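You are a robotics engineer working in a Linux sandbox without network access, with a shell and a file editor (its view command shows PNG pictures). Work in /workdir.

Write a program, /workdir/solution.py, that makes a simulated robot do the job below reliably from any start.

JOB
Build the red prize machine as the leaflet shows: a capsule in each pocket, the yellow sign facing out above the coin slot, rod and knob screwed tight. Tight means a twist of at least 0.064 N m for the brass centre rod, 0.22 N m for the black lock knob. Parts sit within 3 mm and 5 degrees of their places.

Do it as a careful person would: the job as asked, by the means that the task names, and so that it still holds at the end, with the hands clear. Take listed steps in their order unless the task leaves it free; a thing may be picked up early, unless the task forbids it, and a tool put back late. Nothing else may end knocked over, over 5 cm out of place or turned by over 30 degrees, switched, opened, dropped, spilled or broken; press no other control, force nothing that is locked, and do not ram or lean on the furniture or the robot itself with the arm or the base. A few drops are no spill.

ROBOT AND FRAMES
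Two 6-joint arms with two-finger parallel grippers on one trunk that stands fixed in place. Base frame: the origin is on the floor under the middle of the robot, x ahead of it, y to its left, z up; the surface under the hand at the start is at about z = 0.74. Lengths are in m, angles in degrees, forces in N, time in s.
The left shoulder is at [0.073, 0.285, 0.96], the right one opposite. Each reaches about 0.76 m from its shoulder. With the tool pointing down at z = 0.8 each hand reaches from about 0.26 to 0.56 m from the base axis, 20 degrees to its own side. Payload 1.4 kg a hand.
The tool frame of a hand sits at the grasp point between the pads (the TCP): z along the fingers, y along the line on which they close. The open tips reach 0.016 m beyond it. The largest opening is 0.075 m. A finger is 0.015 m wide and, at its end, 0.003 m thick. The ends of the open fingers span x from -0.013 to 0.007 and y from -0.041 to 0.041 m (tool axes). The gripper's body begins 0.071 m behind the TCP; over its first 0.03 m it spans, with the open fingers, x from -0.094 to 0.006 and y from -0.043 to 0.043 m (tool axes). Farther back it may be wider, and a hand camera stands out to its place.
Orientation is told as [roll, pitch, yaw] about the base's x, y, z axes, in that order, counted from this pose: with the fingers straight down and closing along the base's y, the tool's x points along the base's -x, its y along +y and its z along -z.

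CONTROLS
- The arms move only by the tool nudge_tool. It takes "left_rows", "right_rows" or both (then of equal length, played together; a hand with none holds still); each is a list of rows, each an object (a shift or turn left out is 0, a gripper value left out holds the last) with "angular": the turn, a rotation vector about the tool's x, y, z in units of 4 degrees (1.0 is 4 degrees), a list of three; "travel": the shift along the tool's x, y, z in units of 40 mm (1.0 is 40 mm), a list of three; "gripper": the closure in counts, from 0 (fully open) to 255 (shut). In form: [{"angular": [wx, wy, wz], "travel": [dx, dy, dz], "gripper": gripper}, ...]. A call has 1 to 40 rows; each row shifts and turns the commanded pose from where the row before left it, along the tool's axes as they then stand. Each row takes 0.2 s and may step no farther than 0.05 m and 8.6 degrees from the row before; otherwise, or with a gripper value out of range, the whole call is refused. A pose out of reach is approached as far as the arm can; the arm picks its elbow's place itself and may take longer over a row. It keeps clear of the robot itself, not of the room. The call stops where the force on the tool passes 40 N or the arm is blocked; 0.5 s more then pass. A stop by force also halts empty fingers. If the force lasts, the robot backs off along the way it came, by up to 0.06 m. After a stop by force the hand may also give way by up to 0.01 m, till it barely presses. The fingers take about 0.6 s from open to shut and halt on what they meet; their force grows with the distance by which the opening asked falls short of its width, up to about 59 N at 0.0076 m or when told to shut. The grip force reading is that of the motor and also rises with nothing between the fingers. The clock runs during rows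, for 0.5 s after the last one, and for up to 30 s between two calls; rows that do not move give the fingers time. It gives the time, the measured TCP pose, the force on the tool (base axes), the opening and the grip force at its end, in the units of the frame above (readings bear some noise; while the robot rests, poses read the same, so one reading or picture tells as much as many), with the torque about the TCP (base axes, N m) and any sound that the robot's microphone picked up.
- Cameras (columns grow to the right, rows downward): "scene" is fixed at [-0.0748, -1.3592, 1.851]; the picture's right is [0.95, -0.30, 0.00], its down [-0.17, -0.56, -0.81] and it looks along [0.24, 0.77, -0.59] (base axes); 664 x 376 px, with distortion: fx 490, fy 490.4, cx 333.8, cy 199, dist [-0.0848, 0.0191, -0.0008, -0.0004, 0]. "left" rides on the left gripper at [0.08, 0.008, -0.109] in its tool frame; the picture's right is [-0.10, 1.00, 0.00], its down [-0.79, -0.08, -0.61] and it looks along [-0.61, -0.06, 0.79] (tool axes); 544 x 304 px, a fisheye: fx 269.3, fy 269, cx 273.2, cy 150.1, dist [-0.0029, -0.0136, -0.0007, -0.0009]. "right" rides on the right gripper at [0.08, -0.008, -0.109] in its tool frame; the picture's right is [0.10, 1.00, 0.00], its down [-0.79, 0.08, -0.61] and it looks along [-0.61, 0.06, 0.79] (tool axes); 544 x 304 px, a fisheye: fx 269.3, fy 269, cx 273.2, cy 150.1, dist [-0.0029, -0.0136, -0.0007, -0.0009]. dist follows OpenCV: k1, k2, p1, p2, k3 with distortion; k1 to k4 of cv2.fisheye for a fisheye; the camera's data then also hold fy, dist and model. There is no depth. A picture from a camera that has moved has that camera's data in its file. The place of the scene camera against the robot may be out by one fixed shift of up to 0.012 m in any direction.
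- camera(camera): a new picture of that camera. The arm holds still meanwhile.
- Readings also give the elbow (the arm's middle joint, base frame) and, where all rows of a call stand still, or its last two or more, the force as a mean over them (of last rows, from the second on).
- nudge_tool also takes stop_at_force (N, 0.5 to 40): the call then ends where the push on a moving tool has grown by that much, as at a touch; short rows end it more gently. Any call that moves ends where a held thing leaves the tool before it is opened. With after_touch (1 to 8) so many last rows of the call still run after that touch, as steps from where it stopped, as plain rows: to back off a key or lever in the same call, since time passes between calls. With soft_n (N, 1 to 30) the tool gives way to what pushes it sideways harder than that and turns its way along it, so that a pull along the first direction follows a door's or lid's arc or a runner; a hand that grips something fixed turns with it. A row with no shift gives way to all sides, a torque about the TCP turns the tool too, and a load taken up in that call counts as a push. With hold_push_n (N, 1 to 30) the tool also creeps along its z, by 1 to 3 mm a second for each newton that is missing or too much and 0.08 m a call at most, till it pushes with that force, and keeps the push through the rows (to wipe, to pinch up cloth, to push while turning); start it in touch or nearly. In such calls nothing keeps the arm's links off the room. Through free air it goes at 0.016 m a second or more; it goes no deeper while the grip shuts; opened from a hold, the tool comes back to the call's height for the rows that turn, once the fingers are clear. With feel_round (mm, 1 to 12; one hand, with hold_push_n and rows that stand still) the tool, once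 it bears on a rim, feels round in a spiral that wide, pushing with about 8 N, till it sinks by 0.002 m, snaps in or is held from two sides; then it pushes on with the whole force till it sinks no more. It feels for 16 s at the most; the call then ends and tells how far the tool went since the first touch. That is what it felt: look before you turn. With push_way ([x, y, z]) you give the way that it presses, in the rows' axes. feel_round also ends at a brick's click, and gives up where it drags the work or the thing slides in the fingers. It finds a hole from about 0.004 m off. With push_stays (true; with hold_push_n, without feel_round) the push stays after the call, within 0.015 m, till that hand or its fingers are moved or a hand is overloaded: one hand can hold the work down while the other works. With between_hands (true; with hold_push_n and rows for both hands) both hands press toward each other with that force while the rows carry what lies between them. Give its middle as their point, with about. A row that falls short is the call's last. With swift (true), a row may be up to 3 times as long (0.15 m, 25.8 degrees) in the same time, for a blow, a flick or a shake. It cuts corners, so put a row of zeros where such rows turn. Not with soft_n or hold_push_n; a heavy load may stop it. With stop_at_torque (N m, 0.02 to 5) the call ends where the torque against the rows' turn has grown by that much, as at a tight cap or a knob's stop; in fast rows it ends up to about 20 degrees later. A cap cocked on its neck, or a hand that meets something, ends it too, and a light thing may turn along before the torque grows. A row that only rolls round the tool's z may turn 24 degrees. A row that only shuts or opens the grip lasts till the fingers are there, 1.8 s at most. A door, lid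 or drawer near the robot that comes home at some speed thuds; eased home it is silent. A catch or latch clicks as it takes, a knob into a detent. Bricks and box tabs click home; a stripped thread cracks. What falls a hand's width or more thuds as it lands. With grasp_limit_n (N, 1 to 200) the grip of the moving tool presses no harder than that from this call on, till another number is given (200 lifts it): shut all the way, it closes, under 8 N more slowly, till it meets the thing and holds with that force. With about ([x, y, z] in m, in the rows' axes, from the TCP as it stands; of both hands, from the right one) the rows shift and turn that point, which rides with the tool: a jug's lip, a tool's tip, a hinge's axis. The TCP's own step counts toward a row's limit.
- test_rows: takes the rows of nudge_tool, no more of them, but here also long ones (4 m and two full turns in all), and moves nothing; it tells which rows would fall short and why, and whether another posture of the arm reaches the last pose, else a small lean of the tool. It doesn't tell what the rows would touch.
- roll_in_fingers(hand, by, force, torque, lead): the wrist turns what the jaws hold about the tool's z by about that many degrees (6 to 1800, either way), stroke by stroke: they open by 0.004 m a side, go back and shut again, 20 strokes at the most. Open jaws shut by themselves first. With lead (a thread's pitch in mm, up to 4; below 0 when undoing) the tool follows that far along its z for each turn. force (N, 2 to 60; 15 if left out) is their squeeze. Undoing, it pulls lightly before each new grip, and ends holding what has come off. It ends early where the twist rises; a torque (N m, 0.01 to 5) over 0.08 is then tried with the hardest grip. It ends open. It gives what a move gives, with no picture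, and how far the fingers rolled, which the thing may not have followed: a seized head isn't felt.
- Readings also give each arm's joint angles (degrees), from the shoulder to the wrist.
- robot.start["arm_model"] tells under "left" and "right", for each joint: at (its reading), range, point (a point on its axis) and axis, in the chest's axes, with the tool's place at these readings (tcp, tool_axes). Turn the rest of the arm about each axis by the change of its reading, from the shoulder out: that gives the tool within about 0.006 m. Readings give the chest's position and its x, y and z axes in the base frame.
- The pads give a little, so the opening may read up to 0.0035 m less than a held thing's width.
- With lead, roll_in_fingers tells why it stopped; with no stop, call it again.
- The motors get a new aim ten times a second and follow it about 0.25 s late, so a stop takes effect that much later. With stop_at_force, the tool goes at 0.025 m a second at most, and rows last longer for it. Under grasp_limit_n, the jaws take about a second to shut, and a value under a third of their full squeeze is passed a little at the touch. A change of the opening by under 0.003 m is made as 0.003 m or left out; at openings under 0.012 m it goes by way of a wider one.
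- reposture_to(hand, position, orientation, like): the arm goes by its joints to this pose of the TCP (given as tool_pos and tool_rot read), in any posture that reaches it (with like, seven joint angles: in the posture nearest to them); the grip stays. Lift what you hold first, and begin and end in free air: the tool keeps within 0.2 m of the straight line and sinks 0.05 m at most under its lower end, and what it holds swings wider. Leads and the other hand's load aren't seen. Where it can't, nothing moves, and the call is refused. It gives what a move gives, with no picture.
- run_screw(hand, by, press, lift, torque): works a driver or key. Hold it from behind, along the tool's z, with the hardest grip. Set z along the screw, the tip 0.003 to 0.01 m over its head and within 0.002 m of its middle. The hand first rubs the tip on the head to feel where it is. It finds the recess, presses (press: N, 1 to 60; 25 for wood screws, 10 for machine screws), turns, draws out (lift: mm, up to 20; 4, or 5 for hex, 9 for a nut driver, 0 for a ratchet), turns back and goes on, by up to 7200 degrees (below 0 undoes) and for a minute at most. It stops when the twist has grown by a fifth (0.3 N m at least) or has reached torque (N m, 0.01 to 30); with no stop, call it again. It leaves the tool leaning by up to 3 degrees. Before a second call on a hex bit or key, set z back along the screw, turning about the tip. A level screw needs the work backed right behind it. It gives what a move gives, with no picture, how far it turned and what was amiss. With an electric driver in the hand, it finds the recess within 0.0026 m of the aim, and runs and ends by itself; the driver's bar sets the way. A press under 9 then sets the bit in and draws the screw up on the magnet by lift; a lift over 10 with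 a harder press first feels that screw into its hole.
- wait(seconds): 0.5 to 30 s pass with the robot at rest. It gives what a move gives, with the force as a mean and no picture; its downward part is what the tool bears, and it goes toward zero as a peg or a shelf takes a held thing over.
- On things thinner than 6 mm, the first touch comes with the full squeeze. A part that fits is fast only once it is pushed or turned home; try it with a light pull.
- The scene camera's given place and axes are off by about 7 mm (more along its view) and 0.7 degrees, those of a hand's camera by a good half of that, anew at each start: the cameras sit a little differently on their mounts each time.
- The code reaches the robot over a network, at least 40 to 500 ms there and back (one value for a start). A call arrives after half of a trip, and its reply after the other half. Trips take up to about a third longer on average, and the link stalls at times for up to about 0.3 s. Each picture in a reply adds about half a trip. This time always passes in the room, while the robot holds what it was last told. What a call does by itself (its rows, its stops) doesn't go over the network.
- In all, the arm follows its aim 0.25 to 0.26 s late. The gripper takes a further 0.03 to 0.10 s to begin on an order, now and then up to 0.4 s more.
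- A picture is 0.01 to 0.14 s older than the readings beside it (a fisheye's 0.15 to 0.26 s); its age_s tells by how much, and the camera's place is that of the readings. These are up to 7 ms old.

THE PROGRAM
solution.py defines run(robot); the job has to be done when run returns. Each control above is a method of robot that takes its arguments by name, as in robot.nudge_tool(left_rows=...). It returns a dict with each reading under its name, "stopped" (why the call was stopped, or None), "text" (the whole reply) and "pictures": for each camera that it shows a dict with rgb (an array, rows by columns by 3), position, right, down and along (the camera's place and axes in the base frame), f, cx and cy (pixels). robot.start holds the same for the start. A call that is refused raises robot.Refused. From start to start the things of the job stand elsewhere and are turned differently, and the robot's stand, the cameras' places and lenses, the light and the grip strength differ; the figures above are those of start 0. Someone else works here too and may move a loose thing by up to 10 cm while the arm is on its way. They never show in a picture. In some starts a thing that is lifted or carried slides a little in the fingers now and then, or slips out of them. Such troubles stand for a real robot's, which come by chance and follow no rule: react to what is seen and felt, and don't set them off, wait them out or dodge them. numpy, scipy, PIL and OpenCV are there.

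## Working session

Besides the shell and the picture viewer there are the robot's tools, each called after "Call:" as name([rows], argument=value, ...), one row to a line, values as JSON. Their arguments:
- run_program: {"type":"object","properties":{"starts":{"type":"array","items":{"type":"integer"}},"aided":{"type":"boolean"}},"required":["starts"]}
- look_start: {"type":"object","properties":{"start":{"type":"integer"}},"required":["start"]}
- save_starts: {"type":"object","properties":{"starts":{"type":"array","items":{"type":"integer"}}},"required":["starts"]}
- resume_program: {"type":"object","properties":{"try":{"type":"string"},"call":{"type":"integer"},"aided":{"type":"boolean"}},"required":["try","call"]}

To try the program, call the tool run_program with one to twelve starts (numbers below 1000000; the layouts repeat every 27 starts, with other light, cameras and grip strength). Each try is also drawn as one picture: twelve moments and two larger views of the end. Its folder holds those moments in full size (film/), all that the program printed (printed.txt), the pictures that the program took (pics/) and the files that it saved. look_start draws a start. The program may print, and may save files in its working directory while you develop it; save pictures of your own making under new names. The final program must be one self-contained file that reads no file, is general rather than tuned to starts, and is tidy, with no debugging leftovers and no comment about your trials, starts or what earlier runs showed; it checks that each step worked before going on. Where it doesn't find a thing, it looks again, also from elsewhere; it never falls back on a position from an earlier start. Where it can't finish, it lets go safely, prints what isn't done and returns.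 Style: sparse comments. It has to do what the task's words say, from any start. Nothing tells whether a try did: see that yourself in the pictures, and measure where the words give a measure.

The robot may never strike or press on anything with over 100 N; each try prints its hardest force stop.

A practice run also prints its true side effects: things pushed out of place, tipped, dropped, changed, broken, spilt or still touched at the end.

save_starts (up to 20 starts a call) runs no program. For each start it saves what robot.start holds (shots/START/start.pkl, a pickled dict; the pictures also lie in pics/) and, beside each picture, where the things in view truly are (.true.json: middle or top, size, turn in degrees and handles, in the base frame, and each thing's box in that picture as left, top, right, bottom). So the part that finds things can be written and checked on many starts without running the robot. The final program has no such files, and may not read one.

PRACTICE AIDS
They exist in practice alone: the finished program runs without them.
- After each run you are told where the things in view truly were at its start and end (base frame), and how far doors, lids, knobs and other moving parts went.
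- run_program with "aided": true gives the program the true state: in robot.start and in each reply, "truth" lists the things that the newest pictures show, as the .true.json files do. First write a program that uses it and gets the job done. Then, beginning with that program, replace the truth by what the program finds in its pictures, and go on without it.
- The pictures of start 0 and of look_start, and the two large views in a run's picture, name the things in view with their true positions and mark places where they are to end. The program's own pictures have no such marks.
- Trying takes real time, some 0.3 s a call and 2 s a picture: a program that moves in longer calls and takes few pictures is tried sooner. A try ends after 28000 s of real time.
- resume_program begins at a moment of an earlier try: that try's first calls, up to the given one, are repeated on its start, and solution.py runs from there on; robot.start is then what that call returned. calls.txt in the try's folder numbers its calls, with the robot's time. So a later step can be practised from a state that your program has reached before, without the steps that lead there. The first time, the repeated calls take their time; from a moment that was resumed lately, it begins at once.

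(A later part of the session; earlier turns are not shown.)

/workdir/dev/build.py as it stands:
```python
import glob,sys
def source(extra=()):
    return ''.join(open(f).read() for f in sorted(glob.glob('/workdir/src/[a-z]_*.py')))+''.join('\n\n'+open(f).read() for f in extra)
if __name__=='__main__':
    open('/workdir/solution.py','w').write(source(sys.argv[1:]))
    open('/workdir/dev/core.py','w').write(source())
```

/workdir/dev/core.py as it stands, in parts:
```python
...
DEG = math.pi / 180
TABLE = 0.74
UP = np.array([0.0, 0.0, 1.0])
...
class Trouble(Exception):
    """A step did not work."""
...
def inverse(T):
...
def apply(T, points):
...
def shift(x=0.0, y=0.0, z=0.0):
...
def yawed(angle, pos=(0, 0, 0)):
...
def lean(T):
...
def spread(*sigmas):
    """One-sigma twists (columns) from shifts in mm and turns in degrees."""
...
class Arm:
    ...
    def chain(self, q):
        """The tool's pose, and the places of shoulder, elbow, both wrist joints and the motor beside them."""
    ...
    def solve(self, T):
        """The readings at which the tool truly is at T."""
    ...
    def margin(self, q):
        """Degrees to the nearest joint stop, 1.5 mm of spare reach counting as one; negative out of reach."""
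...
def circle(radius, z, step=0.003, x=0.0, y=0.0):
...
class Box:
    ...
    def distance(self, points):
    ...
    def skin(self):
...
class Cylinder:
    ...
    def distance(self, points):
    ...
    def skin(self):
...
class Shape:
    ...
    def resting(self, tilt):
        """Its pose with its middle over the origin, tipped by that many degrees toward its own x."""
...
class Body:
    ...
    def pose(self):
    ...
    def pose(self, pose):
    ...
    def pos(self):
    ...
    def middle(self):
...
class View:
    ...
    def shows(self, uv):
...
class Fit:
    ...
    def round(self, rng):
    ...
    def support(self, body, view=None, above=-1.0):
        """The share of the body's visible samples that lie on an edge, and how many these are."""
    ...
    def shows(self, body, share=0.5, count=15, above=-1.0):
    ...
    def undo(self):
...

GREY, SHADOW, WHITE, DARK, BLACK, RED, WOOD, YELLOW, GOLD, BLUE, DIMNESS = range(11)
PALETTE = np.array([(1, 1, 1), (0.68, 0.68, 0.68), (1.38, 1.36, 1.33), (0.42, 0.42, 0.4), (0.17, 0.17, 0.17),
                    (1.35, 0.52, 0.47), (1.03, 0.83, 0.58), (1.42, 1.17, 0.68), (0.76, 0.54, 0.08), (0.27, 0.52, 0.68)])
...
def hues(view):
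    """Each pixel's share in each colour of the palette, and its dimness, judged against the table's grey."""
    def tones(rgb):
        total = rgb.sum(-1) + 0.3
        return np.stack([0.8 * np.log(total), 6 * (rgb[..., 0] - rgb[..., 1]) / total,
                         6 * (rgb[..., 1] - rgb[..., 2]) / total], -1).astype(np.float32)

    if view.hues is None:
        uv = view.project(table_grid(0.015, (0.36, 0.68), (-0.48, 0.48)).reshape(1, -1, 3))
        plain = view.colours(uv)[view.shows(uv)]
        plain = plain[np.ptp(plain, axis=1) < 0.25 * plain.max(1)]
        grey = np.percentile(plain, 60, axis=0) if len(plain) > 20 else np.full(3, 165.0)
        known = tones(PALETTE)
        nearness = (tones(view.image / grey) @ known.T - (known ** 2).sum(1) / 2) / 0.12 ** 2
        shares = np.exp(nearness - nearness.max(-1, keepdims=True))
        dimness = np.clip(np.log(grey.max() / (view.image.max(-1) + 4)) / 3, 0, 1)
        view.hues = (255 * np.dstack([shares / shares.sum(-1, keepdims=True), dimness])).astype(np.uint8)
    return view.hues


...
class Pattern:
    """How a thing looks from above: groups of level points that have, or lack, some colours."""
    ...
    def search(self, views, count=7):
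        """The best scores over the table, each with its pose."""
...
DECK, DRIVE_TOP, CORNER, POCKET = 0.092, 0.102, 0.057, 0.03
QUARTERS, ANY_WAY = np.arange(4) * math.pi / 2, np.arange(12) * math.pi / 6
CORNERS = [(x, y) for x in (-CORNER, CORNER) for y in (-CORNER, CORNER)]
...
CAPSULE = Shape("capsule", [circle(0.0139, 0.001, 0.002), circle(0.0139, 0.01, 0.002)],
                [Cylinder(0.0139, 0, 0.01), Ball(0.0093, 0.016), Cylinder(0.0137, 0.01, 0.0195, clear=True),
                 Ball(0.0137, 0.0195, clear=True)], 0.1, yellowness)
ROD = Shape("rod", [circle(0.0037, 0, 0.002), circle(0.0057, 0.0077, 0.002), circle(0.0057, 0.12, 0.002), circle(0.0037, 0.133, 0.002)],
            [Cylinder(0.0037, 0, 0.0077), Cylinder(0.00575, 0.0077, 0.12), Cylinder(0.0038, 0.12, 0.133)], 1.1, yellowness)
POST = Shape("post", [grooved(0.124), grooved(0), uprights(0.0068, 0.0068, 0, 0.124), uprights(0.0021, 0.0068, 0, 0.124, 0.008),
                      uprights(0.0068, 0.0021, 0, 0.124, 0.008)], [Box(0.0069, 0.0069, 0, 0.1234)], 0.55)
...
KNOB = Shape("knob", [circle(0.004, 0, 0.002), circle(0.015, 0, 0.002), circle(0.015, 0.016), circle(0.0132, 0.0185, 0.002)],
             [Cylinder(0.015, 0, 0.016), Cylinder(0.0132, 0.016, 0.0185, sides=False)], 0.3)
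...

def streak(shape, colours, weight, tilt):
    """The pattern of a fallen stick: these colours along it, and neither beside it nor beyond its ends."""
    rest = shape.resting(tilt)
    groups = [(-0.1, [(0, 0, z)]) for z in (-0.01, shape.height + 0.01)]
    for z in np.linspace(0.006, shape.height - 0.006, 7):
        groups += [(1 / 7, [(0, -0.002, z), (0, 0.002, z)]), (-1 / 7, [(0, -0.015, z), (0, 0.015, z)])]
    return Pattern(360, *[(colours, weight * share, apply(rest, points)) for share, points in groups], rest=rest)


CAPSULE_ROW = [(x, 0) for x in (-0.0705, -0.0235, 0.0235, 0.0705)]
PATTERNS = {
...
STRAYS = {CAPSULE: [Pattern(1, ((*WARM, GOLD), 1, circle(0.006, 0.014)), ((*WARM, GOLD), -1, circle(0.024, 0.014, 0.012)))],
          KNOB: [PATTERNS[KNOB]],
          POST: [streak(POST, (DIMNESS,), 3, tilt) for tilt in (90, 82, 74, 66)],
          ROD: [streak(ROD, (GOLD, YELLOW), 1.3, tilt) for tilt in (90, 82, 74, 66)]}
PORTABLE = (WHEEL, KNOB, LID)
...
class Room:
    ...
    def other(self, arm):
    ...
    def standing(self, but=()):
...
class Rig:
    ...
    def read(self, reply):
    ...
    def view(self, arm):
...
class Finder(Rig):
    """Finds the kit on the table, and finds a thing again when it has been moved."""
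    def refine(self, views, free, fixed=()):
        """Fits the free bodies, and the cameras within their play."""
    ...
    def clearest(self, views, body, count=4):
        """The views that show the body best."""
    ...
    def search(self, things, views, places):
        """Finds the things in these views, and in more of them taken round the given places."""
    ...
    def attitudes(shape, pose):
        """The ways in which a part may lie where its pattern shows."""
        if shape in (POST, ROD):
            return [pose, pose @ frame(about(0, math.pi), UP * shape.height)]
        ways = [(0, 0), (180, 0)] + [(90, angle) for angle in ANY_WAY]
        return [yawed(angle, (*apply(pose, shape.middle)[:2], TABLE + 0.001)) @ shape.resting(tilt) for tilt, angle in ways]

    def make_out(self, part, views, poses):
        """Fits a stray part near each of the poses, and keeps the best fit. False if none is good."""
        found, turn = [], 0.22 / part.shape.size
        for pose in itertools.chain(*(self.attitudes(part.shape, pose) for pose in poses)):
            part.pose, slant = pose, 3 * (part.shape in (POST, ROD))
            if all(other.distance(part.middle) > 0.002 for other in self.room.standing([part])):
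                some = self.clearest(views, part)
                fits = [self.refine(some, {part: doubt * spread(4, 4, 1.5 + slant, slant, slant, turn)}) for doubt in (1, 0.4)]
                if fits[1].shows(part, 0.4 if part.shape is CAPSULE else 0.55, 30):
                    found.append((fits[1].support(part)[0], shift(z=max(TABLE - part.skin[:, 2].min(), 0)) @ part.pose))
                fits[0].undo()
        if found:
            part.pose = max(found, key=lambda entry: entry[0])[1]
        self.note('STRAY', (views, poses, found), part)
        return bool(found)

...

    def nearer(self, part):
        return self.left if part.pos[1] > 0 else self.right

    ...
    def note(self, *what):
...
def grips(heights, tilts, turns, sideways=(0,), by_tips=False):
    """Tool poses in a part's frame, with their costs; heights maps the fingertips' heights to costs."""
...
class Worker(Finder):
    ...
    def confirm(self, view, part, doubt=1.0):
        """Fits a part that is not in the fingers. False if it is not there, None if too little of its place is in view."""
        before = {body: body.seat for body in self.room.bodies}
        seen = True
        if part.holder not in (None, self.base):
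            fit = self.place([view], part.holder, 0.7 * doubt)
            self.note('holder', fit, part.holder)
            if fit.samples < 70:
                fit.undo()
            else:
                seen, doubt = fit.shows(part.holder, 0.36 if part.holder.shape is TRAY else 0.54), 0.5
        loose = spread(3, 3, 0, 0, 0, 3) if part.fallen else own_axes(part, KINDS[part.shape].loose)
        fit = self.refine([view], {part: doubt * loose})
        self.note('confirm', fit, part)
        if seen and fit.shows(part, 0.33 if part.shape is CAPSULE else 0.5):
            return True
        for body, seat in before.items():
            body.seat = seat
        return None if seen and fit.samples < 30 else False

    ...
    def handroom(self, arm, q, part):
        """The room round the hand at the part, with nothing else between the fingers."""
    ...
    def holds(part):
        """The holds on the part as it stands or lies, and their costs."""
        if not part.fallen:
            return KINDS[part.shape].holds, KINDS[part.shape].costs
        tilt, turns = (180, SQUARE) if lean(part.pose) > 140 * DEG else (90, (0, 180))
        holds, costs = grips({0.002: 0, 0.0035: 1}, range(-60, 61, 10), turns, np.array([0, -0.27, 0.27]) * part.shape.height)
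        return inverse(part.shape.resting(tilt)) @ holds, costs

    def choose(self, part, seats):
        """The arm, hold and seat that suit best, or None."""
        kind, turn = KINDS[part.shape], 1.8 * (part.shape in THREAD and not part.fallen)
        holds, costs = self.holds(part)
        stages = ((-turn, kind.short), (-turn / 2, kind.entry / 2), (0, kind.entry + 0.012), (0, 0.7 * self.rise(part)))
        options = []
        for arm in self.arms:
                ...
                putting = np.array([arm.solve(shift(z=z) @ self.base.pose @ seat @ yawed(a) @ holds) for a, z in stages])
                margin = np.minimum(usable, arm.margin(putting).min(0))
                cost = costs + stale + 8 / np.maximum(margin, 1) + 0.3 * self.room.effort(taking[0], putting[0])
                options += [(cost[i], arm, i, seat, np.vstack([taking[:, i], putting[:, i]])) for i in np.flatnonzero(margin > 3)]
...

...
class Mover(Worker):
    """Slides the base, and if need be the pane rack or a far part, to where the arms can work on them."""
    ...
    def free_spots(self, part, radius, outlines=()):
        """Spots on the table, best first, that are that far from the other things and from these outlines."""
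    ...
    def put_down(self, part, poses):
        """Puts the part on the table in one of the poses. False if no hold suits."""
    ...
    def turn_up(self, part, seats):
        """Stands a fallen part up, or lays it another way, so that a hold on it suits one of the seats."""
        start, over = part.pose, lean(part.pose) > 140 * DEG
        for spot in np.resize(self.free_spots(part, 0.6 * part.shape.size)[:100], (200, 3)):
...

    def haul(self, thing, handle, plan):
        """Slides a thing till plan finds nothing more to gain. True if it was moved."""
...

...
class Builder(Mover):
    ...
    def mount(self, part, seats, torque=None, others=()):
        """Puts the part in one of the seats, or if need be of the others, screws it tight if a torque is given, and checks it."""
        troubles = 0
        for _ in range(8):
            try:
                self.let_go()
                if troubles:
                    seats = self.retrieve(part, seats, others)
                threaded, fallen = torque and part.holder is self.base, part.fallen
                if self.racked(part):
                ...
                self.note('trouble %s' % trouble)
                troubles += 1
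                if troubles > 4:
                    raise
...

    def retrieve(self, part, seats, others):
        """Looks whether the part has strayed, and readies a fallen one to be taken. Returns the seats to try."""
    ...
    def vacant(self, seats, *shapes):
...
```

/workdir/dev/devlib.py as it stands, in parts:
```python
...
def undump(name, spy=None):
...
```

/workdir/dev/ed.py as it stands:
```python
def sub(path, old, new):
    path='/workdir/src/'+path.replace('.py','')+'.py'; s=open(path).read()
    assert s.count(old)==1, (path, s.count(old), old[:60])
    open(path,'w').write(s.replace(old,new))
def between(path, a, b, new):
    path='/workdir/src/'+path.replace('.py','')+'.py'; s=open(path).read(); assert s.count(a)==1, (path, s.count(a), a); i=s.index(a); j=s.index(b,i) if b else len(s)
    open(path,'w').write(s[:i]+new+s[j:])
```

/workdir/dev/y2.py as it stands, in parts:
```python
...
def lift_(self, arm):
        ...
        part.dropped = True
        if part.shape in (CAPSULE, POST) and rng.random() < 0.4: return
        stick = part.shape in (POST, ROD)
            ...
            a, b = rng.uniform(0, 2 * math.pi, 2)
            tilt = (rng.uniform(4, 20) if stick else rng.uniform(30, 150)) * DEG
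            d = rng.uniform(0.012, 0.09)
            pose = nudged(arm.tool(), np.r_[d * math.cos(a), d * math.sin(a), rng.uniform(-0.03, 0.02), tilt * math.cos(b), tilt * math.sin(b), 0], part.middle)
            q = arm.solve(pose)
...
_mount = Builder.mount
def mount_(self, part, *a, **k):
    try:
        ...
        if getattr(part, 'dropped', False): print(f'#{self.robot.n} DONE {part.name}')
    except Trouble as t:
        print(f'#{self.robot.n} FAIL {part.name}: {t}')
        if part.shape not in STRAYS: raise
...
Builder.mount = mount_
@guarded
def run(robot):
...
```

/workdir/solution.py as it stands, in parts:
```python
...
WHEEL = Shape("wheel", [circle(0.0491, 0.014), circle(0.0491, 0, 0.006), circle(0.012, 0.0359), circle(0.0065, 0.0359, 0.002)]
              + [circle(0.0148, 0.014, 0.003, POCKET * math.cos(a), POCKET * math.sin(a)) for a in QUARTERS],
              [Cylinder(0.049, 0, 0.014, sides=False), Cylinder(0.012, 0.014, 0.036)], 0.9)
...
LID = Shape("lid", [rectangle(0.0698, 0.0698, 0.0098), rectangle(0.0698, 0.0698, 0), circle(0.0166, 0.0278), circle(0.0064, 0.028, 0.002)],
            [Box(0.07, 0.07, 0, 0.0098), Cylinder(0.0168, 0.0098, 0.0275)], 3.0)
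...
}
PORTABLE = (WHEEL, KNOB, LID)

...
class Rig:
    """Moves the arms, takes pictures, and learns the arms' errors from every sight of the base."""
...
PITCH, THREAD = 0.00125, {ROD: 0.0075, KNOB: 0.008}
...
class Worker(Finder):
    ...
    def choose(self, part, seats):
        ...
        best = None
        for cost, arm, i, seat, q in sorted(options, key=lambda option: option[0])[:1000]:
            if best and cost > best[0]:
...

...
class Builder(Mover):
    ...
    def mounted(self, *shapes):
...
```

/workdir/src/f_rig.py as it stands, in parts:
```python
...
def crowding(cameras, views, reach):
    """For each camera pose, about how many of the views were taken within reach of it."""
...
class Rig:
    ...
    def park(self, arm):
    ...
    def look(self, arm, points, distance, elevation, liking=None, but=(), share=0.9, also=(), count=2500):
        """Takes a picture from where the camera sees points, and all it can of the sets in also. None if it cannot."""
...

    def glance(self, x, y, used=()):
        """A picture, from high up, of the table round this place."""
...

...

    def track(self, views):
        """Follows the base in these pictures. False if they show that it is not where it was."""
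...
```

View /tmp/a.png

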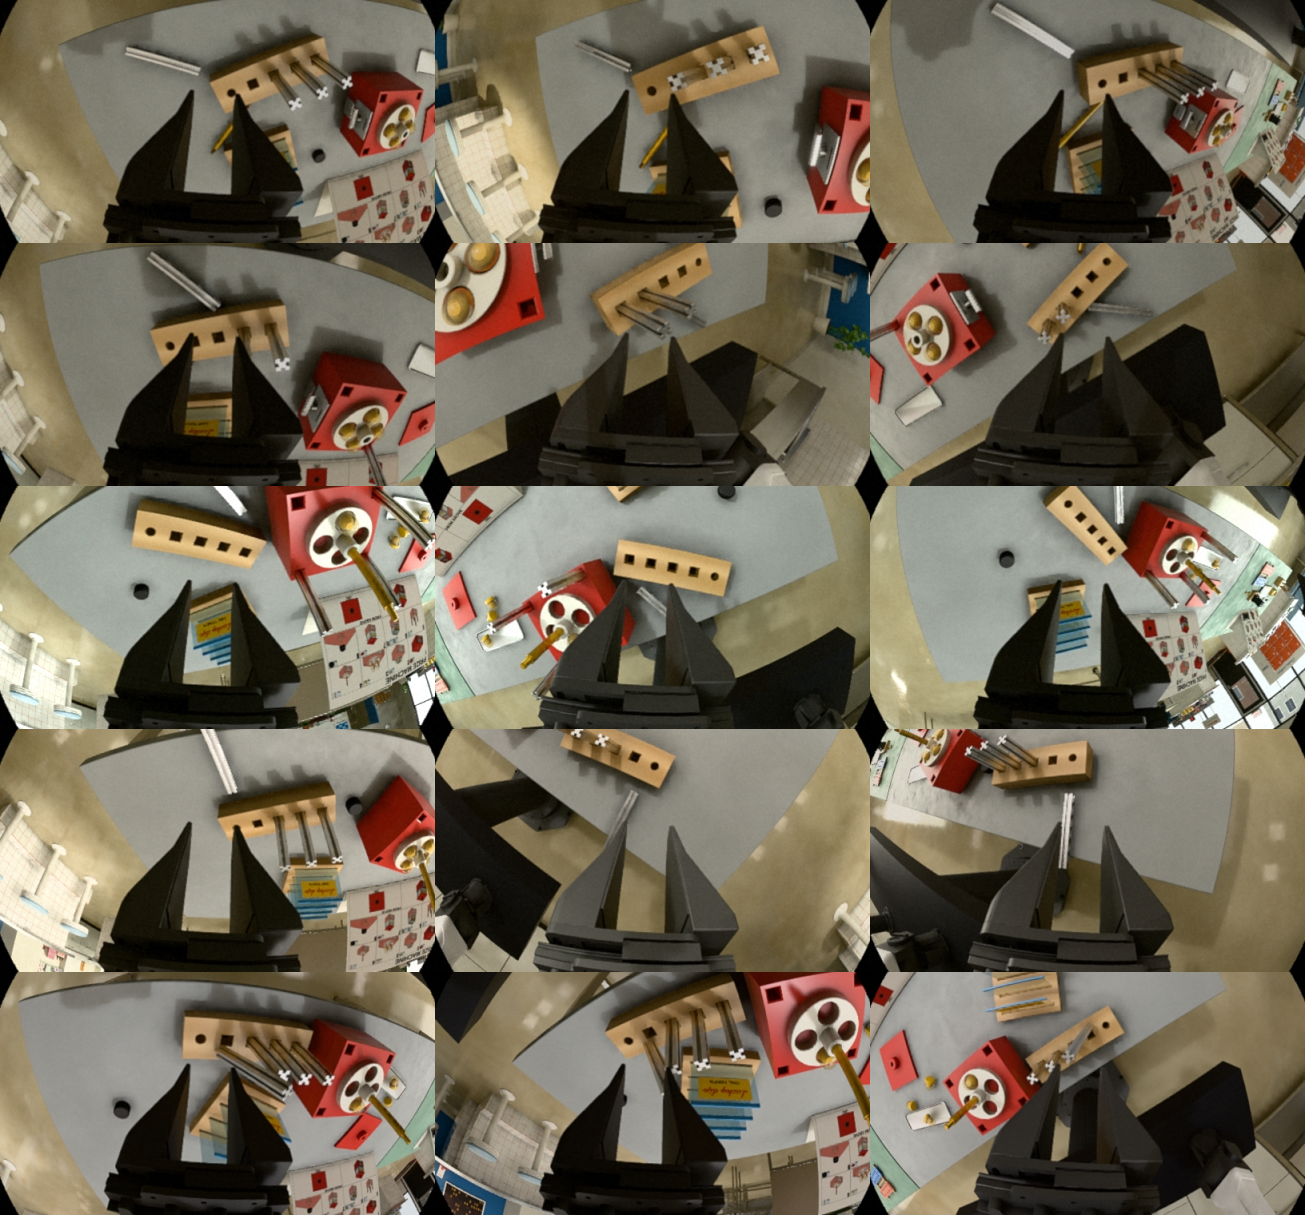

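```bash
cd /workdir && for x in "204 228" "220 1064"; do set -- $x; grep -A12 "#$2 fetch" runs/040_start$1/log.txt | grep -E "low|fetch" | cut -c1-80; done; grep -A16 "#219 DROP" runs/040_start223/log.txt | cut -c1-120 | tail -11
cat > /tmp/e3.py <<'EOF'
exec(open('/workdir/dev/ed.py').read())
sub('c_wfind', "BLUE, DIMNESS = range(11)", "BLUE, DIMNESS, GROOVES = range(12)")
sub('c_wfind', '''palette, and its dimness, judged against the table's grey."""''', '''palette, its dimness against the table's grey, and how much colourless detail is round it."""''')
sub('c_wfind', '''        nearness = (tones(view.image / grey) @ known.T''', '''        nearness = (seen @ known.T''')
sub('c_wfind', '''        known = tones(PALETTE)
''', '''        known, seen = tones(PALETTE), tones(view.image / grey)
''')
sub('c_wfind', '''        view.hues = (255 * np.dstack([shares / shares.sum(-1, keepdims=True), dimness])).astype(np.uint8)
''', '''        detail = cv2.GaussianBlur(np.abs(seen[..., 0] - cv2.GaussianBlur(seen[..., 0], (0, 0), 1.2)), (0, 0), 1)
        grooves = np.clip(detail / 0.012 - 0.5, 0, 1) * (cv2.blur(np.hypot(seen[..., 1], seen[..., 2]), (5, 5)) < 0.25)
        view.hues = (255 * np.dstack([shares / shares.sum(-1, keepdims=True), dimness, grooves])).astype(np.uint8)
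''')
sub('d_parts', "streak(POST, (DIMNESS,), 3, tilt)", "streak(POST, (GROOVES,), tilt)")
sub('d_parts', "streak(ROD, (GOLD, YELLOW), 1.3, tilt)", "streak(ROD, (GOLD, YELLOW), tilt)")
between('d_parts', "def streak(", "CAPSULE_ROW = [", '''def streak(shape, colours, tilt):
    """The pattern of a fallen stick: these colours along it, and neither beside it nor beyond its ends."""
    rest, inner = shape.resting(tilt), shape.skin[:, 0].max() - 0.003
    groups = [(-0.1, [(0, 0, z)]) for z in (-0.01, shape.height + 0.01)]
    for z in np.linspace(0.006, shape.height - 0.006, 7):
        groups += [(0.17, [(0, -inner, z), (0, inner, z)]), (-0.17, [(0, -0.017, z), (0, 0.017, z)])]
    return Pattern(360, *[(colours, weight, apply(rest, points)) for weight, points in groups], rest=rest)


''')
EOF
python3 /tmp/e3.py
cat > dev/st1.py <<'EOF'
import glob, sys, time
exec(''.join(open(f).read() for f in sorted(glob.glob('/workdir/src/*.py'))) + open('/workdir/dev/devlib.py').read())
Finder.note = lambda *a: None
def load(d, n):
    rig, part, views, poses, truth = undump(f'/workdir/runs/{d}/t{n:04d}.pkl')
    for v in views:
        v.rgb = cv2.imdecode(v.keep, 1); v.image = cv2.GaussianBlur(v.rgb.astype(np.float32), (0, 0), 0.6)
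    return rig, part, views, poses, truth
EOF
cat > dev/st2.py <<'EOF'
exec(open('/workdir/dev/st1.py').read())
ims = []
for d, n, c in (('203',514,(.258,-.461)),('203',520,(.258,-.461)),('203',653,(.232,-.347)),('203',661,(.232,-.347)),('204',1712,(.329,-.097)),('204',1724,(.329,-.097)),('206',694,(.32,-.456)),('206',700,(.32,-.456)),('206',907,None)):
    rig, part, views, poses, truth = load('040_start' + d, n)
    cs = np.array([c] if c else [t['centre'][:2] for t in truth if 'post' in t['name'] and 20 < t['tilt'] < 160])
    t = time.time()
    out = [[(s, 1e3 * np.linalg.norm(apply(p, POST.middle)[:2] - cs, axis=1).min()) for s, p in pat.search(views, 4)] for pat in STRAYS[POST]]
    print(d, n, ' | '.join(' '.join('%.2f@%d' % e for e in o) for o in out[::2]), '%.1fs' % (time.time() - t))
    if len(views) == 3: ims.append(np.hstack([cv2.resize(hues(v)[..., GROOVES], (380, 212)) for v in views]))
cv2.imwrite('/tmp/a.png', np.vstack(ims[:3]))
EOF
python3 dev/st2.py
```

```text
#228 fetch capsule left tilt 60
#246 low 7.5 0.6 -0.2 15.7 0.4 -0.8 -0.1
#247 low 2.0 0.4 -0.6 15.7 0.9 -1.4 -0.5
#260 low 10.0 -0.2 -0.6 16.6 0.3 -0.1 0.1
#261 low 2.0 0.0 -0.5 15.9 0.4 -0.6 -0.3
#1064 fetch capsule left tilt 60
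#1092 low 11.6 0.5 -0.8 16.2 -0.5 -0.1 0.4
#1093 low 2.6 -0.2 -1.3 15.6 -0.9 0.5 0.3
#239 confirm capsule 0.60/85 err -1.0 2.6 -0.9 tilt 96
#248 slip 26(-1) -23(8)
#248 hover capsule 0.68/59 0.76/28 -0.1 0.8 44.5 -3.1 5.7 0.5 err -0.7 -0.2 -1.0 tilt 6
#255 hover capsule 0.69/60 0.85/23 -0.1 -1.2 16.4 -0.1 0.2 0.2 err -0.3 0.0 0.0 tilt 1
#261 hover capsule 0.68/59 0.72/23 0.6 1.5 18.6 0.4 -0.3 -0.1 err 0.2 0.5 -0.1 tilt 1
#265 hover capsule 0.71/62 0.77/23 -0.3 0.1 18.0 -0.2 -0.0 0.0 err 0.3 0.3 0.4 tilt 1
#266 low 9.0 -1.1 -0.2 11.1 -0.0 -0.0 0.1
#267 low 2.0 -0.3 -0.0 11.0 0.2 -0.2 0.1
#268 low -2.0 -1.2 -0.9 10.6 0.1 -0.6 -0.2
#272 slip 27(-0) 22(-0) -17(9)
#272 hover capsule 0.70/60 0.77/26 -1.6 -0.1 39.0 -0.4 1.1 -0.3 err -0.0 0.4 -0.6 tilt 1
203 514 0.99@16 0.79@18 0.78@42 0.61@72 | 0.87@15 0.71@21 0.71@38 0.55@70 1.8s
203 520 0.96@15 0.83@38 0.74@605 0.71@21 | 0.83@12 0.77@595 0.71@564 0.70@38 3.0s
203 653 0.90@13 0.72@517 0.64@36 0.61@487 | 0.87@12 0.75@502 0.74@36 0.70@527 1.9s
203 661 0.85@12 0.80@452 0.74@508 0.71@473 | 0.84@437 0.77@426 0.76@482 0.72@16 3.0s
204 1712 0.82@45 0.73@398 0.67@426 0.64@407 | 0.67@32 0.63@384 0.60@29 0.60@421 1.8s
204 1724 0.81@19 0.79@404 0.79@422 0.77@428 | 0.74@421 0.74@460 0.70@9 0.70@516 3.1s
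206 694 1.09@10 0.84@37 0.72@16 0.69@286 | 0.92@19 0.77@9 0.67@290 0.64@233 1.9s
206 700 1.02@10 0.70@37 0.69@17 0.67@286 | 0.85@16 0.79@14 0.61@259 0.59@276 3.1s
206 907 0.90@85 0.90@35 0.89@8 0.83@5 | 0.84@5 0.81@42 0.75@5 0.66@117 1.9s
```

View /tmp/a.png

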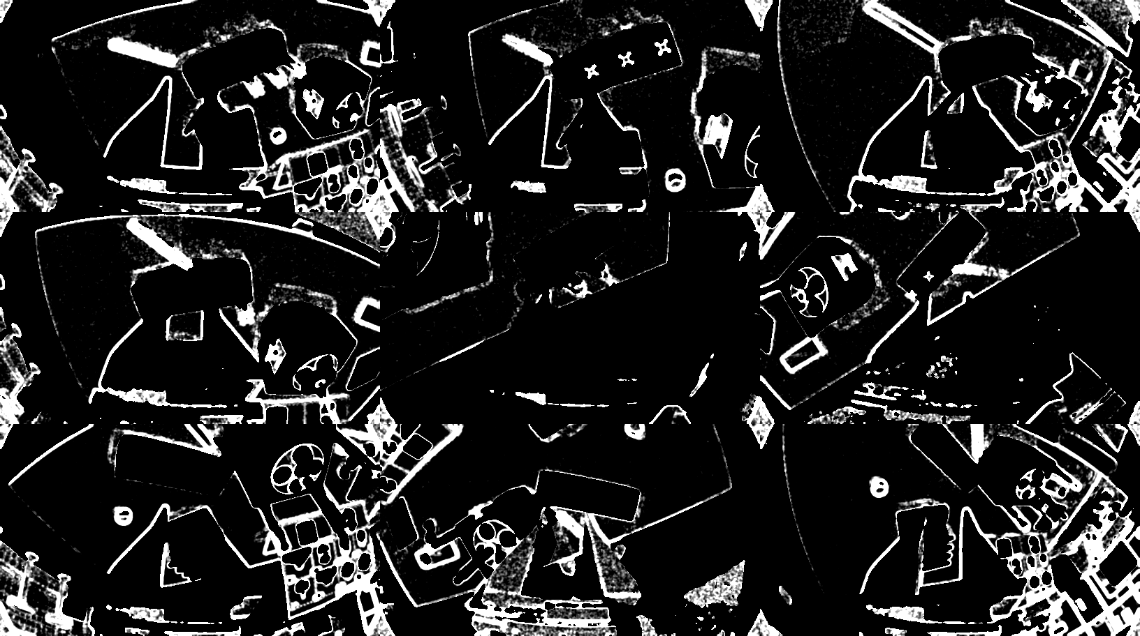

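```bash
cd /workdir && cat > dev/st3.py <<'EOF'
exec(open('/workdir/dev/st1.py').read())
cs = [yawed(a) @ yawed(b, (POCKET, 0, DECK)) for a in QUARTERS for b in ANY_WAY]
for d, n in (('203',314),('206',208),('207',213),('204',226),('220',154),('220',1062),('223',234),('204',1214),('204',1277),('207',423),('208',220),('216',210),('220',1977),('203',443)):
    try: rig, part, views, poses, truth = load('040_start' + d, n)
    except FileNotFoundError: print(d, sorted(glob.glob(f'/workdir/runs/040_start{d}/t02*'))); continue
    holds, costs = rig.holds(part); arm = rig.nearer(part)
    q = arm.solve(part.pose @ holds); m = arm.margin(q); r = rig.handroom(arm, q[m > 3], part)
    print(d, n, part.middle.round(3), 'axis', part.pose[:3, 2], 'low %.1f' % (1e3 * (part.skin[:, 2].min() - TABLE)), 'reach', (m > 3).sum(), 'free', (r > .0015).sum(), 'max room %.1f' % (1e3 * r.max()), 'spots', len(rig.free_spots(part, 0.6 * part.shape.size)), 'wall %.2f' % rig.room.wall, end=' ')
    t = time.time(); c = rig.choose(part, rig.vacant(cs, CAPSULE)) if part.shape is CAPSULE else None
    if c:
        arm, hold, seat = c
        print('tool z', hold[:3, 2], 'x', hold[:3, 0], 'h %.1f' % (hold[2, 3] * 1e3), 'room', 1e3 * rig.handroom(arm, arm.solve(np.array([shift(z=z) @ rig.base.pose @ seat @ hold for z in (.005, .01, .016)])), part), end='')
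    print(' %.1fs' % (time.time() - t))
EOF
python3 dev/st3.py; python3 -c "
import cv2,glob,numpy as np
def L(p): return cv2.resize(cv2.imread(sorted(glob.glob(p))[-1]),None,fx=.6,fy=.6,interpolation=cv2.INTER_AREA)
t=[L('runs/040_start204/f024[0-5]_hover.jpg'),L('runs/040_start223/f0265_hover.jpg')]
cv2.imwrite('/tmp/a.png',np.vstack(t))"
```

```text
203 314 [0.41 0.17 0.75] axis [0.83 0.55 0.  ] low 0.0 reach 82 free 50 max room 4.1 spots 287 wall 0.60 tool z [ 0.98  0.   -0.17] x [-0.17  0.   -0.98] h 25.6 room [6.86 8.3  9.17] 0.6s
206 208 [0.48 0.09 0.75] axis [0.67 0.75 0.  ] low 0.0 reach 114 free 61 max room 4.0 spots 435 wall 0.77 tool z [ 1.  0. -0.] x [-0.  0. -1.] h 25.6 room [7.23 7.23 7.23] 0.9s
207 213 [0.28 0.2  0.75] axis [0.05 1.   0.  ] low 0.0 reach 128 free 83 max room 4.3 spots 519 wall 0.75 tool z [ 0.98  0.   -0.17] x [-0.17  0.   -0.98] h 25.6 room [7.07 8.47 9.37] 1.0s
204 226 [0.48 0.29 0.75] axis [-1.    0.01  0.  ] low 0.2 reach 48 free 42 max room 4.4 spots 454 wall 0.73 tool z [ 0.87  0.   -0.5 ] x [ 0.5  -0.    0.87] h 25.6 room [1.64 3.41 4.39] 0.9s
220 154 [0.34 0.26 0.75] axis [-0.99  0.14  0.  ] low 0.0 reach 57 free 34 max room 4.1 spots 450 wall 0.66 tool z [ 0.87  0.   -0.5 ] x [ 0.5  -0.    0.87] h 25.6 room [1.64 3.41 4.39] 0.8s
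220 1062 [0.48 0.13 0.75] axis [-1.  0.  0.] low 0.0 reach 46 free 40 max room 4.3 spots 445 wall 0.66 tool z [ 0.87  0.   -0.5 ] x [ 0.5  -0.    0.87] h 25.6 room [1.64 3.25 4.27] 0.8s
223 ['/workdir/runs/040_start223/t0227.pkl', '/workdir/runs/040_start223/t0233.pkl']
204 1214 [0.47 0.32 0.76] axis [-0.17  0.99  0.  ] low 0.8 reach 140 free 0 max room -0.1 spots 434 wall 0.73  0.1s
204 1277 [0.42 0.38 0.76] axis [-0.97 -0.24  0.  ] low 4.4 reach 54 free 0 max room -3.3 spots 429 wall 0.73  0.1s
207 423 [0.43 0.24 0.76] axis [ 0.31 -0.95  0.  ] low 2.5 reach 110 free 0 max room -3.9 spots 520 wall 0.75  0.1s
208 220 [0.34 0.33 0.76] axis [0.57 0.82 0.  ] low 0.9 reach 106 free 0 max room -2.9 spots 377 wall 0.67  0.1s
216 210 [0.3  0.2  0.76] axis [-0.1 -1.   0. ] low 2.5 reach 132 free 0 max room -4.2 spots 559 wall 0.71  0.1s
220 1977 [0.38 0.26 0.76] axis [-0.98  0.22  0.  ] low 2.3 reach 56 free 0 max room -3.7 spots 433 wall 0.66  0.1s
203 443 [ 0.4  -0.38  0.75] axis [ 0.78 -0.62 -0.01] low 0.0 reach 60 free 0 max room -3.8 spots 64 wall 0.60  0.0s
```

View /tmp/a.png

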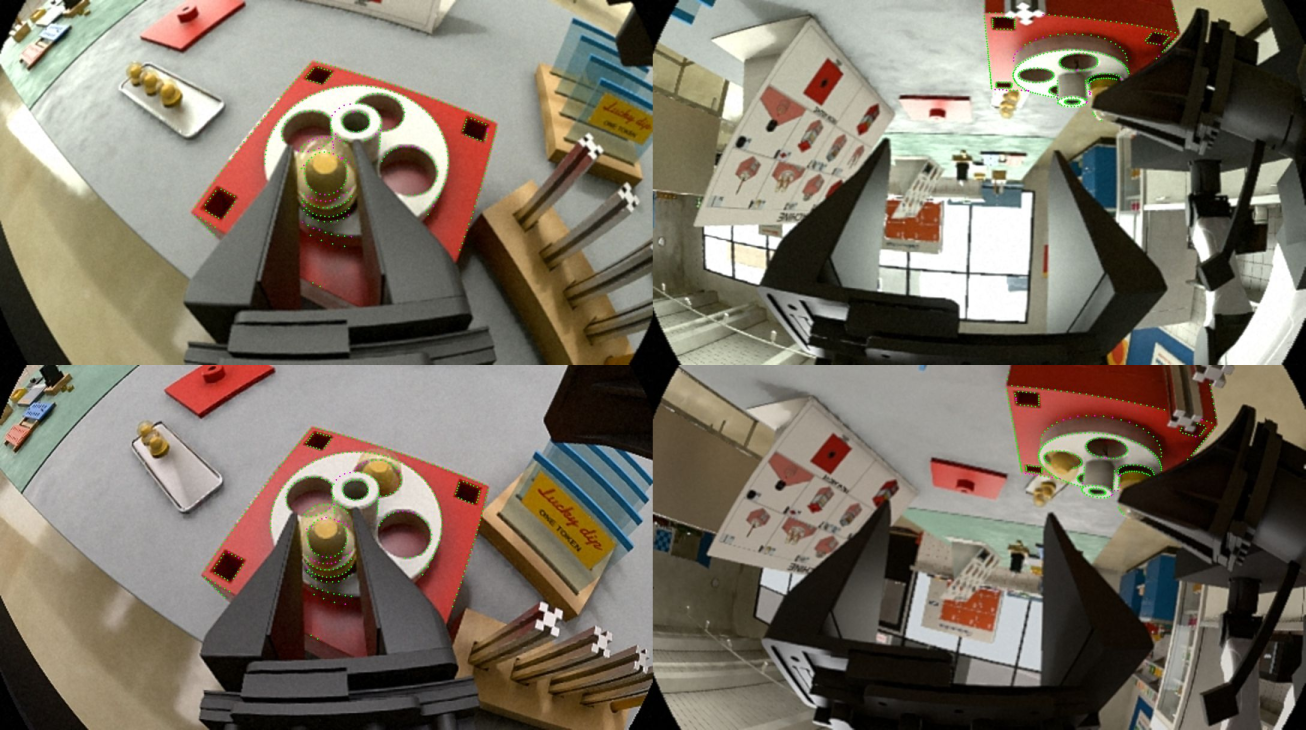

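```bash
cd /workdir && cat > /tmp/e4.py <<'EOF'
exec(open('/workdir/dev/ed.py').read())
old = open('/workdir/dev/src_039/f_rig.py').read()
between('f_rig', '    def glance(self, x, y, used=()):', '    def track(', old[old.index('    def glance('):old.index('    def track(')])
between('g_find', '    def make_out(self, part, views, poses):', '    def nearer(', '''    def make_out(self, part, views, reach):
        """Fits a stray part where its pattern shows within reach of it, and keeps the best fit. False if none is good."""
        def vacant(pose):
            return all(other.distance(apply(pose, shape.middle)) > 0.002 for other in self.room.standing([part]))

        shape, found, slant = part.shape, [], 3 * (part.shape in (POST, ROD))
        hits = sorted((hit for pattern in STRAYS[shape] for hit in pattern.search(views, 12)), key=lambda hit: -hit[0])
        poses = [pose for score, pose in hits
                 if score > 0.25 and np.linalg.norm((apply(pose, shape.middle) - part.middle)[:2]) < reach and vacant(pose)]
        for part.pose in itertools.chain(*(self.attitudes(shape, pose) for pose in poses[:10 if slant else 4])):
            some = self.clearest(views, part)
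            fits = [self.refine(some, {part: doubt * spread(4, 4, 1.5 + slant, slant, slant, 0.22 / shape.size)}) for doubt in (1, 0.4)]
            if fits[1].shows(part, 0.4 if shape is CAPSULE else 0.55, 30) and vacant(part.pose):
                share, count = fits[1].support(part)
                found.append((share * count / (count + 40), shift(z=max(TABLE - part.skin[:, 2].min(), 0)) @ part.pose))
            fits[0].undo()
        if found:
            part.pose = max(found, key=lambda entry: entry[0])[1]
        self.note('STRAY', (views, poses, found), part)
        return bool(found)

    def pictures(self, part, points, distance):
        """Pictures of the points from up to three sides."""
        def liking(q, cameras):
            return -4 * np.linalg.norm(cameras[:, :3, 3] - points.mean(0), axis=1) - crowding(cameras, views, 0.1)

        arm, views = self.nearer(part), []
        self.park(self.room.other(arm))
        for share in (0.8, 0.6, 0.4):
            view = self.look(arm, points, distance, (48, 88), liking, [part], share, [points], 5000)
            views += [view] if view else []
        return views

    def find_stray(self, part):
        """Searches for a small part that has left its place and may have fallen over. False if none is seen."""
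        before, views = (part.holder, part.seat), []
        for scatter in (0, 0.06, 0.12) if part.shape in STRAYS else ():
            views += self.pictures(part, circle(0.11, TABLE, 0.03, *self.room.rng.normal(part.pos[:2], scatter))[:, :3], (0.32, 0.46))
            part.holder, part.seat = None, part.pose
            close = self.pictures(part, part.skin, (0.16, 0.34)) if views and self.make_out(part, views, 0.2 + 2 * scatter) else []
            if len(close) > 1 and self.make_out(part, close, 0.06):
                return True
            part.holder, part.seat = before
            views += close
        return False

''')
sub('h_work', '''        holds, costs = grips({0.002: 0, 0.0035: 1}, range(-60, 61, 10), turns, np.array([0, -0.27, 0.27]) * part.shape.height)
''', '''        radius, along = part.shape.skin[:, 0].max(), np.array([0, -0.27, 0.27]) * part.shape.height
        holds, costs = grips({0.0025: 0, radius - 0.004: 0.5, radius - 0.002: 3}, range(-40, 61, 10), turns, along)
''')
sub('h_work', '''                margin = np.minimum(usable, arm.margin(putting).min(0))
''', '''                overhung = (seat @ holds)[:, 2, 0] > 0.7
                margin = np.minimum(usable, arm.margin(putting).min(0)) * ~overhung
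''')
between('i_move', "        start, over = part.pose, lean(part.pose)", "    def haul(", '''        def suits(pose):
            part.pose = pose
            free = all(other.distance(part.skin).min() > 0.012 for other in self.room.standing([part]))
            choice, part.pose = free and self.choose(part, seats), start
            return choice

        start, over = part.pose, lean(part.pose) > 140 * DEG
        tilts = (90,) if over or part.shape in (POST, ROD) else (0, 90, 90)
        spots = self.free_spots(part, 0.8 * part.shape.size)[:160:4] if self.choose(part, [inverse(self.base.pose) @ start]) else ()
        for spot, tilt in zip(np.repeat(spots, 2, axis=0), itertools.cycle(tilts)):
            angle = self.room.rng.uniform(-math.pi, math.pi)
            poses = [yawed(angle + off, spot) @ part.shape.resting(tilt) for off in (0, -0.15, 0.15)]
            if all(map(suits, poses[1:])) and self.put_down(part, [poses[0] @ yawed(roll) for roll in (QUARTERS if over else [0])]):
                return
        raise Trouble(f"no hold on the fallen {part.name}")

''')
sub('j_job', '''        troubles = 0
''', '''        troubles, lost = 0, False
''')
sub('j_job', '''                if troubles:
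                    seats = self.retrieve(part, seats, others)
''', '''                if lost:
                    seats, lost = self.retrieve(part, seats, others), False
''')
sub('j_job', '''                troubles += 1
''', '''                troubles, lost = troubles + 1, True
''')
EOF
python3 /tmp/e4.py
cat > dev/st4.py <<'EOF'
exec(open('/workdir/dev/st1.py').read())
def pd(self, part, poses):
    c = self.choose(part, [inverse(self.base.pose) @ p for p in poses])
    if c: print('-> tilt %.0f' % (lean(poses[0]) / DEG), end=' ')
    return bool(c)
Mover.put_down = pd
S = {CAPSULE: [yawed(a) @ yawed(b, (POCKET, 0, DECK)) for a in QUARTERS for b in ANY_WAY], ROD: [yawed(a, UP * (DECK + 0.0095)) for a in ANY_WAY],
 POST: [yawed(a, (x, y, DECK - 0.024)) for x, y in CORNERS for a in QUARTERS], KNOB: [yawed(a, UP * (DECK + 0.13)) for a in ANY_WAY]}
cases = (('204',226),('220',154),('204',1214),('204',1277),('207',423),('208',220),('216',210),('220',1977),('206',439),('207',481),('204',1398),('203',514),('203',653),('204',1724),('206',694),('206',907),('206',923),('204',1954),('207',867))
for d, n in cases[int(sys.argv[1])::2]:
    rig, part, views, poses, truth = load('040_start' + d, n)
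    B = [t for t in truth if 'base' in t['name']]
    if part.shape is POST: part.pose = shift(*[t['centre'] for t in truth if 'post' in t['name'] and 20 < t['tilt'] < 160][-1][:2], TABLE)
    t = time.time(); ok = rig.make_out(part, views, 0.2)
    print(d, n, part.name, ok, (part.middle * 1e3).round(), 'tilt %.0f' % (lean(part.pose) / DEG), '%.0fs' % (time.time() - t), end=' ')
    if part.shape is KNOB: part.pose = shift(*part.pos[:2], TABLE) @ KNOB.resting(180)
    seats = rig.vacant(S[part.shape], part.shape); t = time.time()
    if ok and not rig.choose(part, seats):
        try: rig.turn_up(part, seats)
        except Trouble: print('NO HOLD', end=' ')
    print('%.0fs' % (time.time() - t), flush=True)
EOF
(timeout 280 python3 dev/st4.py 0 > /tmp/o0.txt 2>&1 &  timeout 280 python3 dev/st4.py 1 > /tmp/o1.txt 2>&1; wait); cat /tmp/o0.txt /tmp/o1.txt
```

```text
204 226 capsule True [477. 290. 754.] tilt 90 2s -> tilt 90 23s
204 1214 capsule True [465. 322. 755.] tilt 90 1s -> tilt 90 32s
207 423 capsule True [430. 238. 757.] tilt 90 1s -> tilt 0 2s
216 210 capsule True [298. 195. 757.] tilt 90 1s 0s
206 439 rod True [ 517. -558.  747.] tilt 90 2s NO HOLD 3s
204 1398 rod True [ 357. -299.  747.] tilt 89 2s 0s
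203 653 post True [ 219. -349.  750.] tilt 93 2s -> tilt 90 1s
206 694 post True [ 328. -456.  750.] tilt 90 2s 0s
206 923 post True [ 390. -488.  748.] tilt 90 2s -> tilt 90 0s
207 867 knob True [ 408. -438.  751.] tilt 0 1s -> tilt 90 2s
220 154 capsule True [335. 263. 754.] tilt 90 1s -> tilt 90 12s
204 1277 capsule True [416. 376. 757.] tilt 90 1s NO HOLD 0s
208 220 capsule True [340. 325. 755.] tilt 90 1s -> tilt 90 12s
220 1977 capsule True [379. 257. 756.] tilt 90 1s -> tilt 0 10s
207 481 rod True [ 421. -406.  764.] tilt 107 2s 0s
203 514 post True [ 244. -463.  748.] tilt 90 2s 0s
204 1724 post True [327. -89. 752.] tilt 89 3s -> tilt 90 2s
206 907 post True [ 391. -488.  748.] tilt 91 2s -> tilt 90 1s
204 1954 knob True [ 454. -235.  749.] tilt 0 1s -> tilt 90 2s
```

```bash
cd /workdir && cat > /tmp/e5.py <<'EOF'
exec(open('/workdir/dev/ed.py').read())
sub('g_find', '''        shape, found, slant = part.shape, [], 3 * (part.shape in (POST, ROD))
''', '''        shape, found, stick = part.shape, [], part.shape in STICKS
        loose = spread(4, 4, 4, 3, 3, 3.5) if stick else spread(4, 4, 1.5, 0, 0, 11)
''')
sub('g_find', "poses[:10 if slant else 4]", "poses[:10 if stick else 4]")
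sub('g_find', "doubt * spread(4, 4, 1.5 + slant, slant, slant, 0.22 / shape.size)})", "doubt * loose})")
sub('g_find', '''                share, count = fits[1].support(part)
                found.append((share * count / (count + 40), shift(z=max(TABLE - part.skin[:, 2].min(), 0)) @ part.pose))
''', '''                (share, count), gap = fits[1].support(part), part.skin[:, 2].min() - TABLE
                found.append((share * count / (count + 40), shift(z=-gap * (gap < 0.006 * stick)) @ part.pose))
''')
sub('g_find', "        if shape in (POST, ROD):", "        if shape in STICKS:")
sub('i_move', "part.shape in (POST, ROD)", "part.shape in STICKS")
sub('d_parts', "PORTABLE = (WHEEL, KNOB, LID)", "PORTABLE, STICKS = (WHEEL, KNOB, LID), (POST, ROD)")
sub('h_work', "option[0])[:1000]:", "option[0])[:150 if part.fallen else 1000]:")
sub('i_move', "[:160:4] if", "[:200:3] if")
sub('i_move', "np.repeat(spots, 2, axis=0)", "np.repeat(spots, 3, axis=0)")
EOF
python3 /tmp/e5.py
(timeout 200 python3 dev/st4.py 0 > /tmp/o0.txt 2>&1 &  timeout 200 python3 dev/st4.py 1 > /tmp/o1.txt 2>&1; wait); cat /tmp/o0.txt /tmp/o1.txt
python3 - <<'EOF'
s=open('/workdir/dev/y2.py').read()
s=s.replace("if part.shape in (CAPSULE, POST) and rng.random() < 0.4: return", "if part.shape in (CAPSULE, POST) and len(self.mounted(part.shape)) % 2 == 0: return")
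s=s.replace("rng.uniform(30, 150)) * DEG", "rng.uniform(30 + (part.shape is KNOB) * max(0, 60 - tries / 8), 150)) * DEG")
s=s.replace("rng.uniform(-0.03, 0.02)", "rng.uniform(-0.03, 0.02 + 0.06 * (part.shape is KNOB))")
s=s.replace('''    try:
        _mount(''','''    self.robot.limit = self.robot.n + (330 if part.shape in THREAD else 220)
    if part.shape is CAPSULE and len(self.mounted(CAPSULE)) == 2 and part.holder:
        part.seat = shift(-0.03) @ part.seat; print('FAKE MOVE')
    try:
        _mount(''')
s=s.replace("    except Trouble as t:\n", "    except (Trouble, TimeoutError) as t:\n        self.robot.limit = 1e9\n")
s=s.replace("@guarded", '''T0 = time.time()
_view2 = Rig.view
def view2_(self, arm):
    if time.time() - T0 > 62 * 60 or time.process_time() > 900: raise RuntimeError('out of time')
    if self.robot.n > self.robot.__dict__.get('limit', 1e9): raise TimeoutError('too long')
    return _view2(self, arm)
Rig.view = view2_
@guarded''')
open('/workdir/dev/y2.py','w').write(s)
EOF
python3 dev/build.py dev/devlib.py dev/y2.py; python3 -m py_compile solution.py
```

```text
204 226 capsule True [477. 290. 754.] tilt 90 2s -> tilt 90 22s
204 1214 capsule True [465. 321. 755.] tilt 90 1s 0s
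207 423 capsule True [430. 238. 757.] tilt 90 1s -> tilt 0 2s
216 210 capsule True [298. 196. 757.] tilt 90 1s 0s
206 439 rod True [ 517. -558.  746.] tilt 90 3s -> tilt 90 1s
204 1398 rod True [ 357. -299.  746.] tilt 90 2s 0s
203 653 post True [ 219. -349.  750.] tilt 93 2s -> tilt 90 1s
206 694 post True [ 328. -456.  748.] tilt 90 2s 0s
206 923 post True [ 390. -488.  747.] tilt 90 3s -> tilt 90 0s
207 867 knob True [ 408. -438.  751.] tilt 0 1s -> tilt 90 2s
220 154 capsule True [335. 263. 754.] tilt 90 1s -> tilt 90 11s
204 1277 capsule True [416. 376. 757.] tilt 90 1s NO HOLD 0s
208 220 capsule True [340. 325. 755.] tilt 90 1s -> tilt 90 11s
220 1977 capsule True [379. 257. 756.] tilt 90 1s -> tilt 0 10s
207 481 rod True [ 421. -406.  763.] tilt 107 2s 0s
203 514 post True [ 244. -463.  748.] tilt 90 2s 0s
204 1724 post True [325. -89. 748.] tilt 89 3s -> tilt 90 1s
206 907 post True [ 391. -489.  748.] tilt 91 2s -> tilt 90 1s
204 1954 knob True [ 454. -235.  749.] tilt 0 1s -> tilt 90 2s
```

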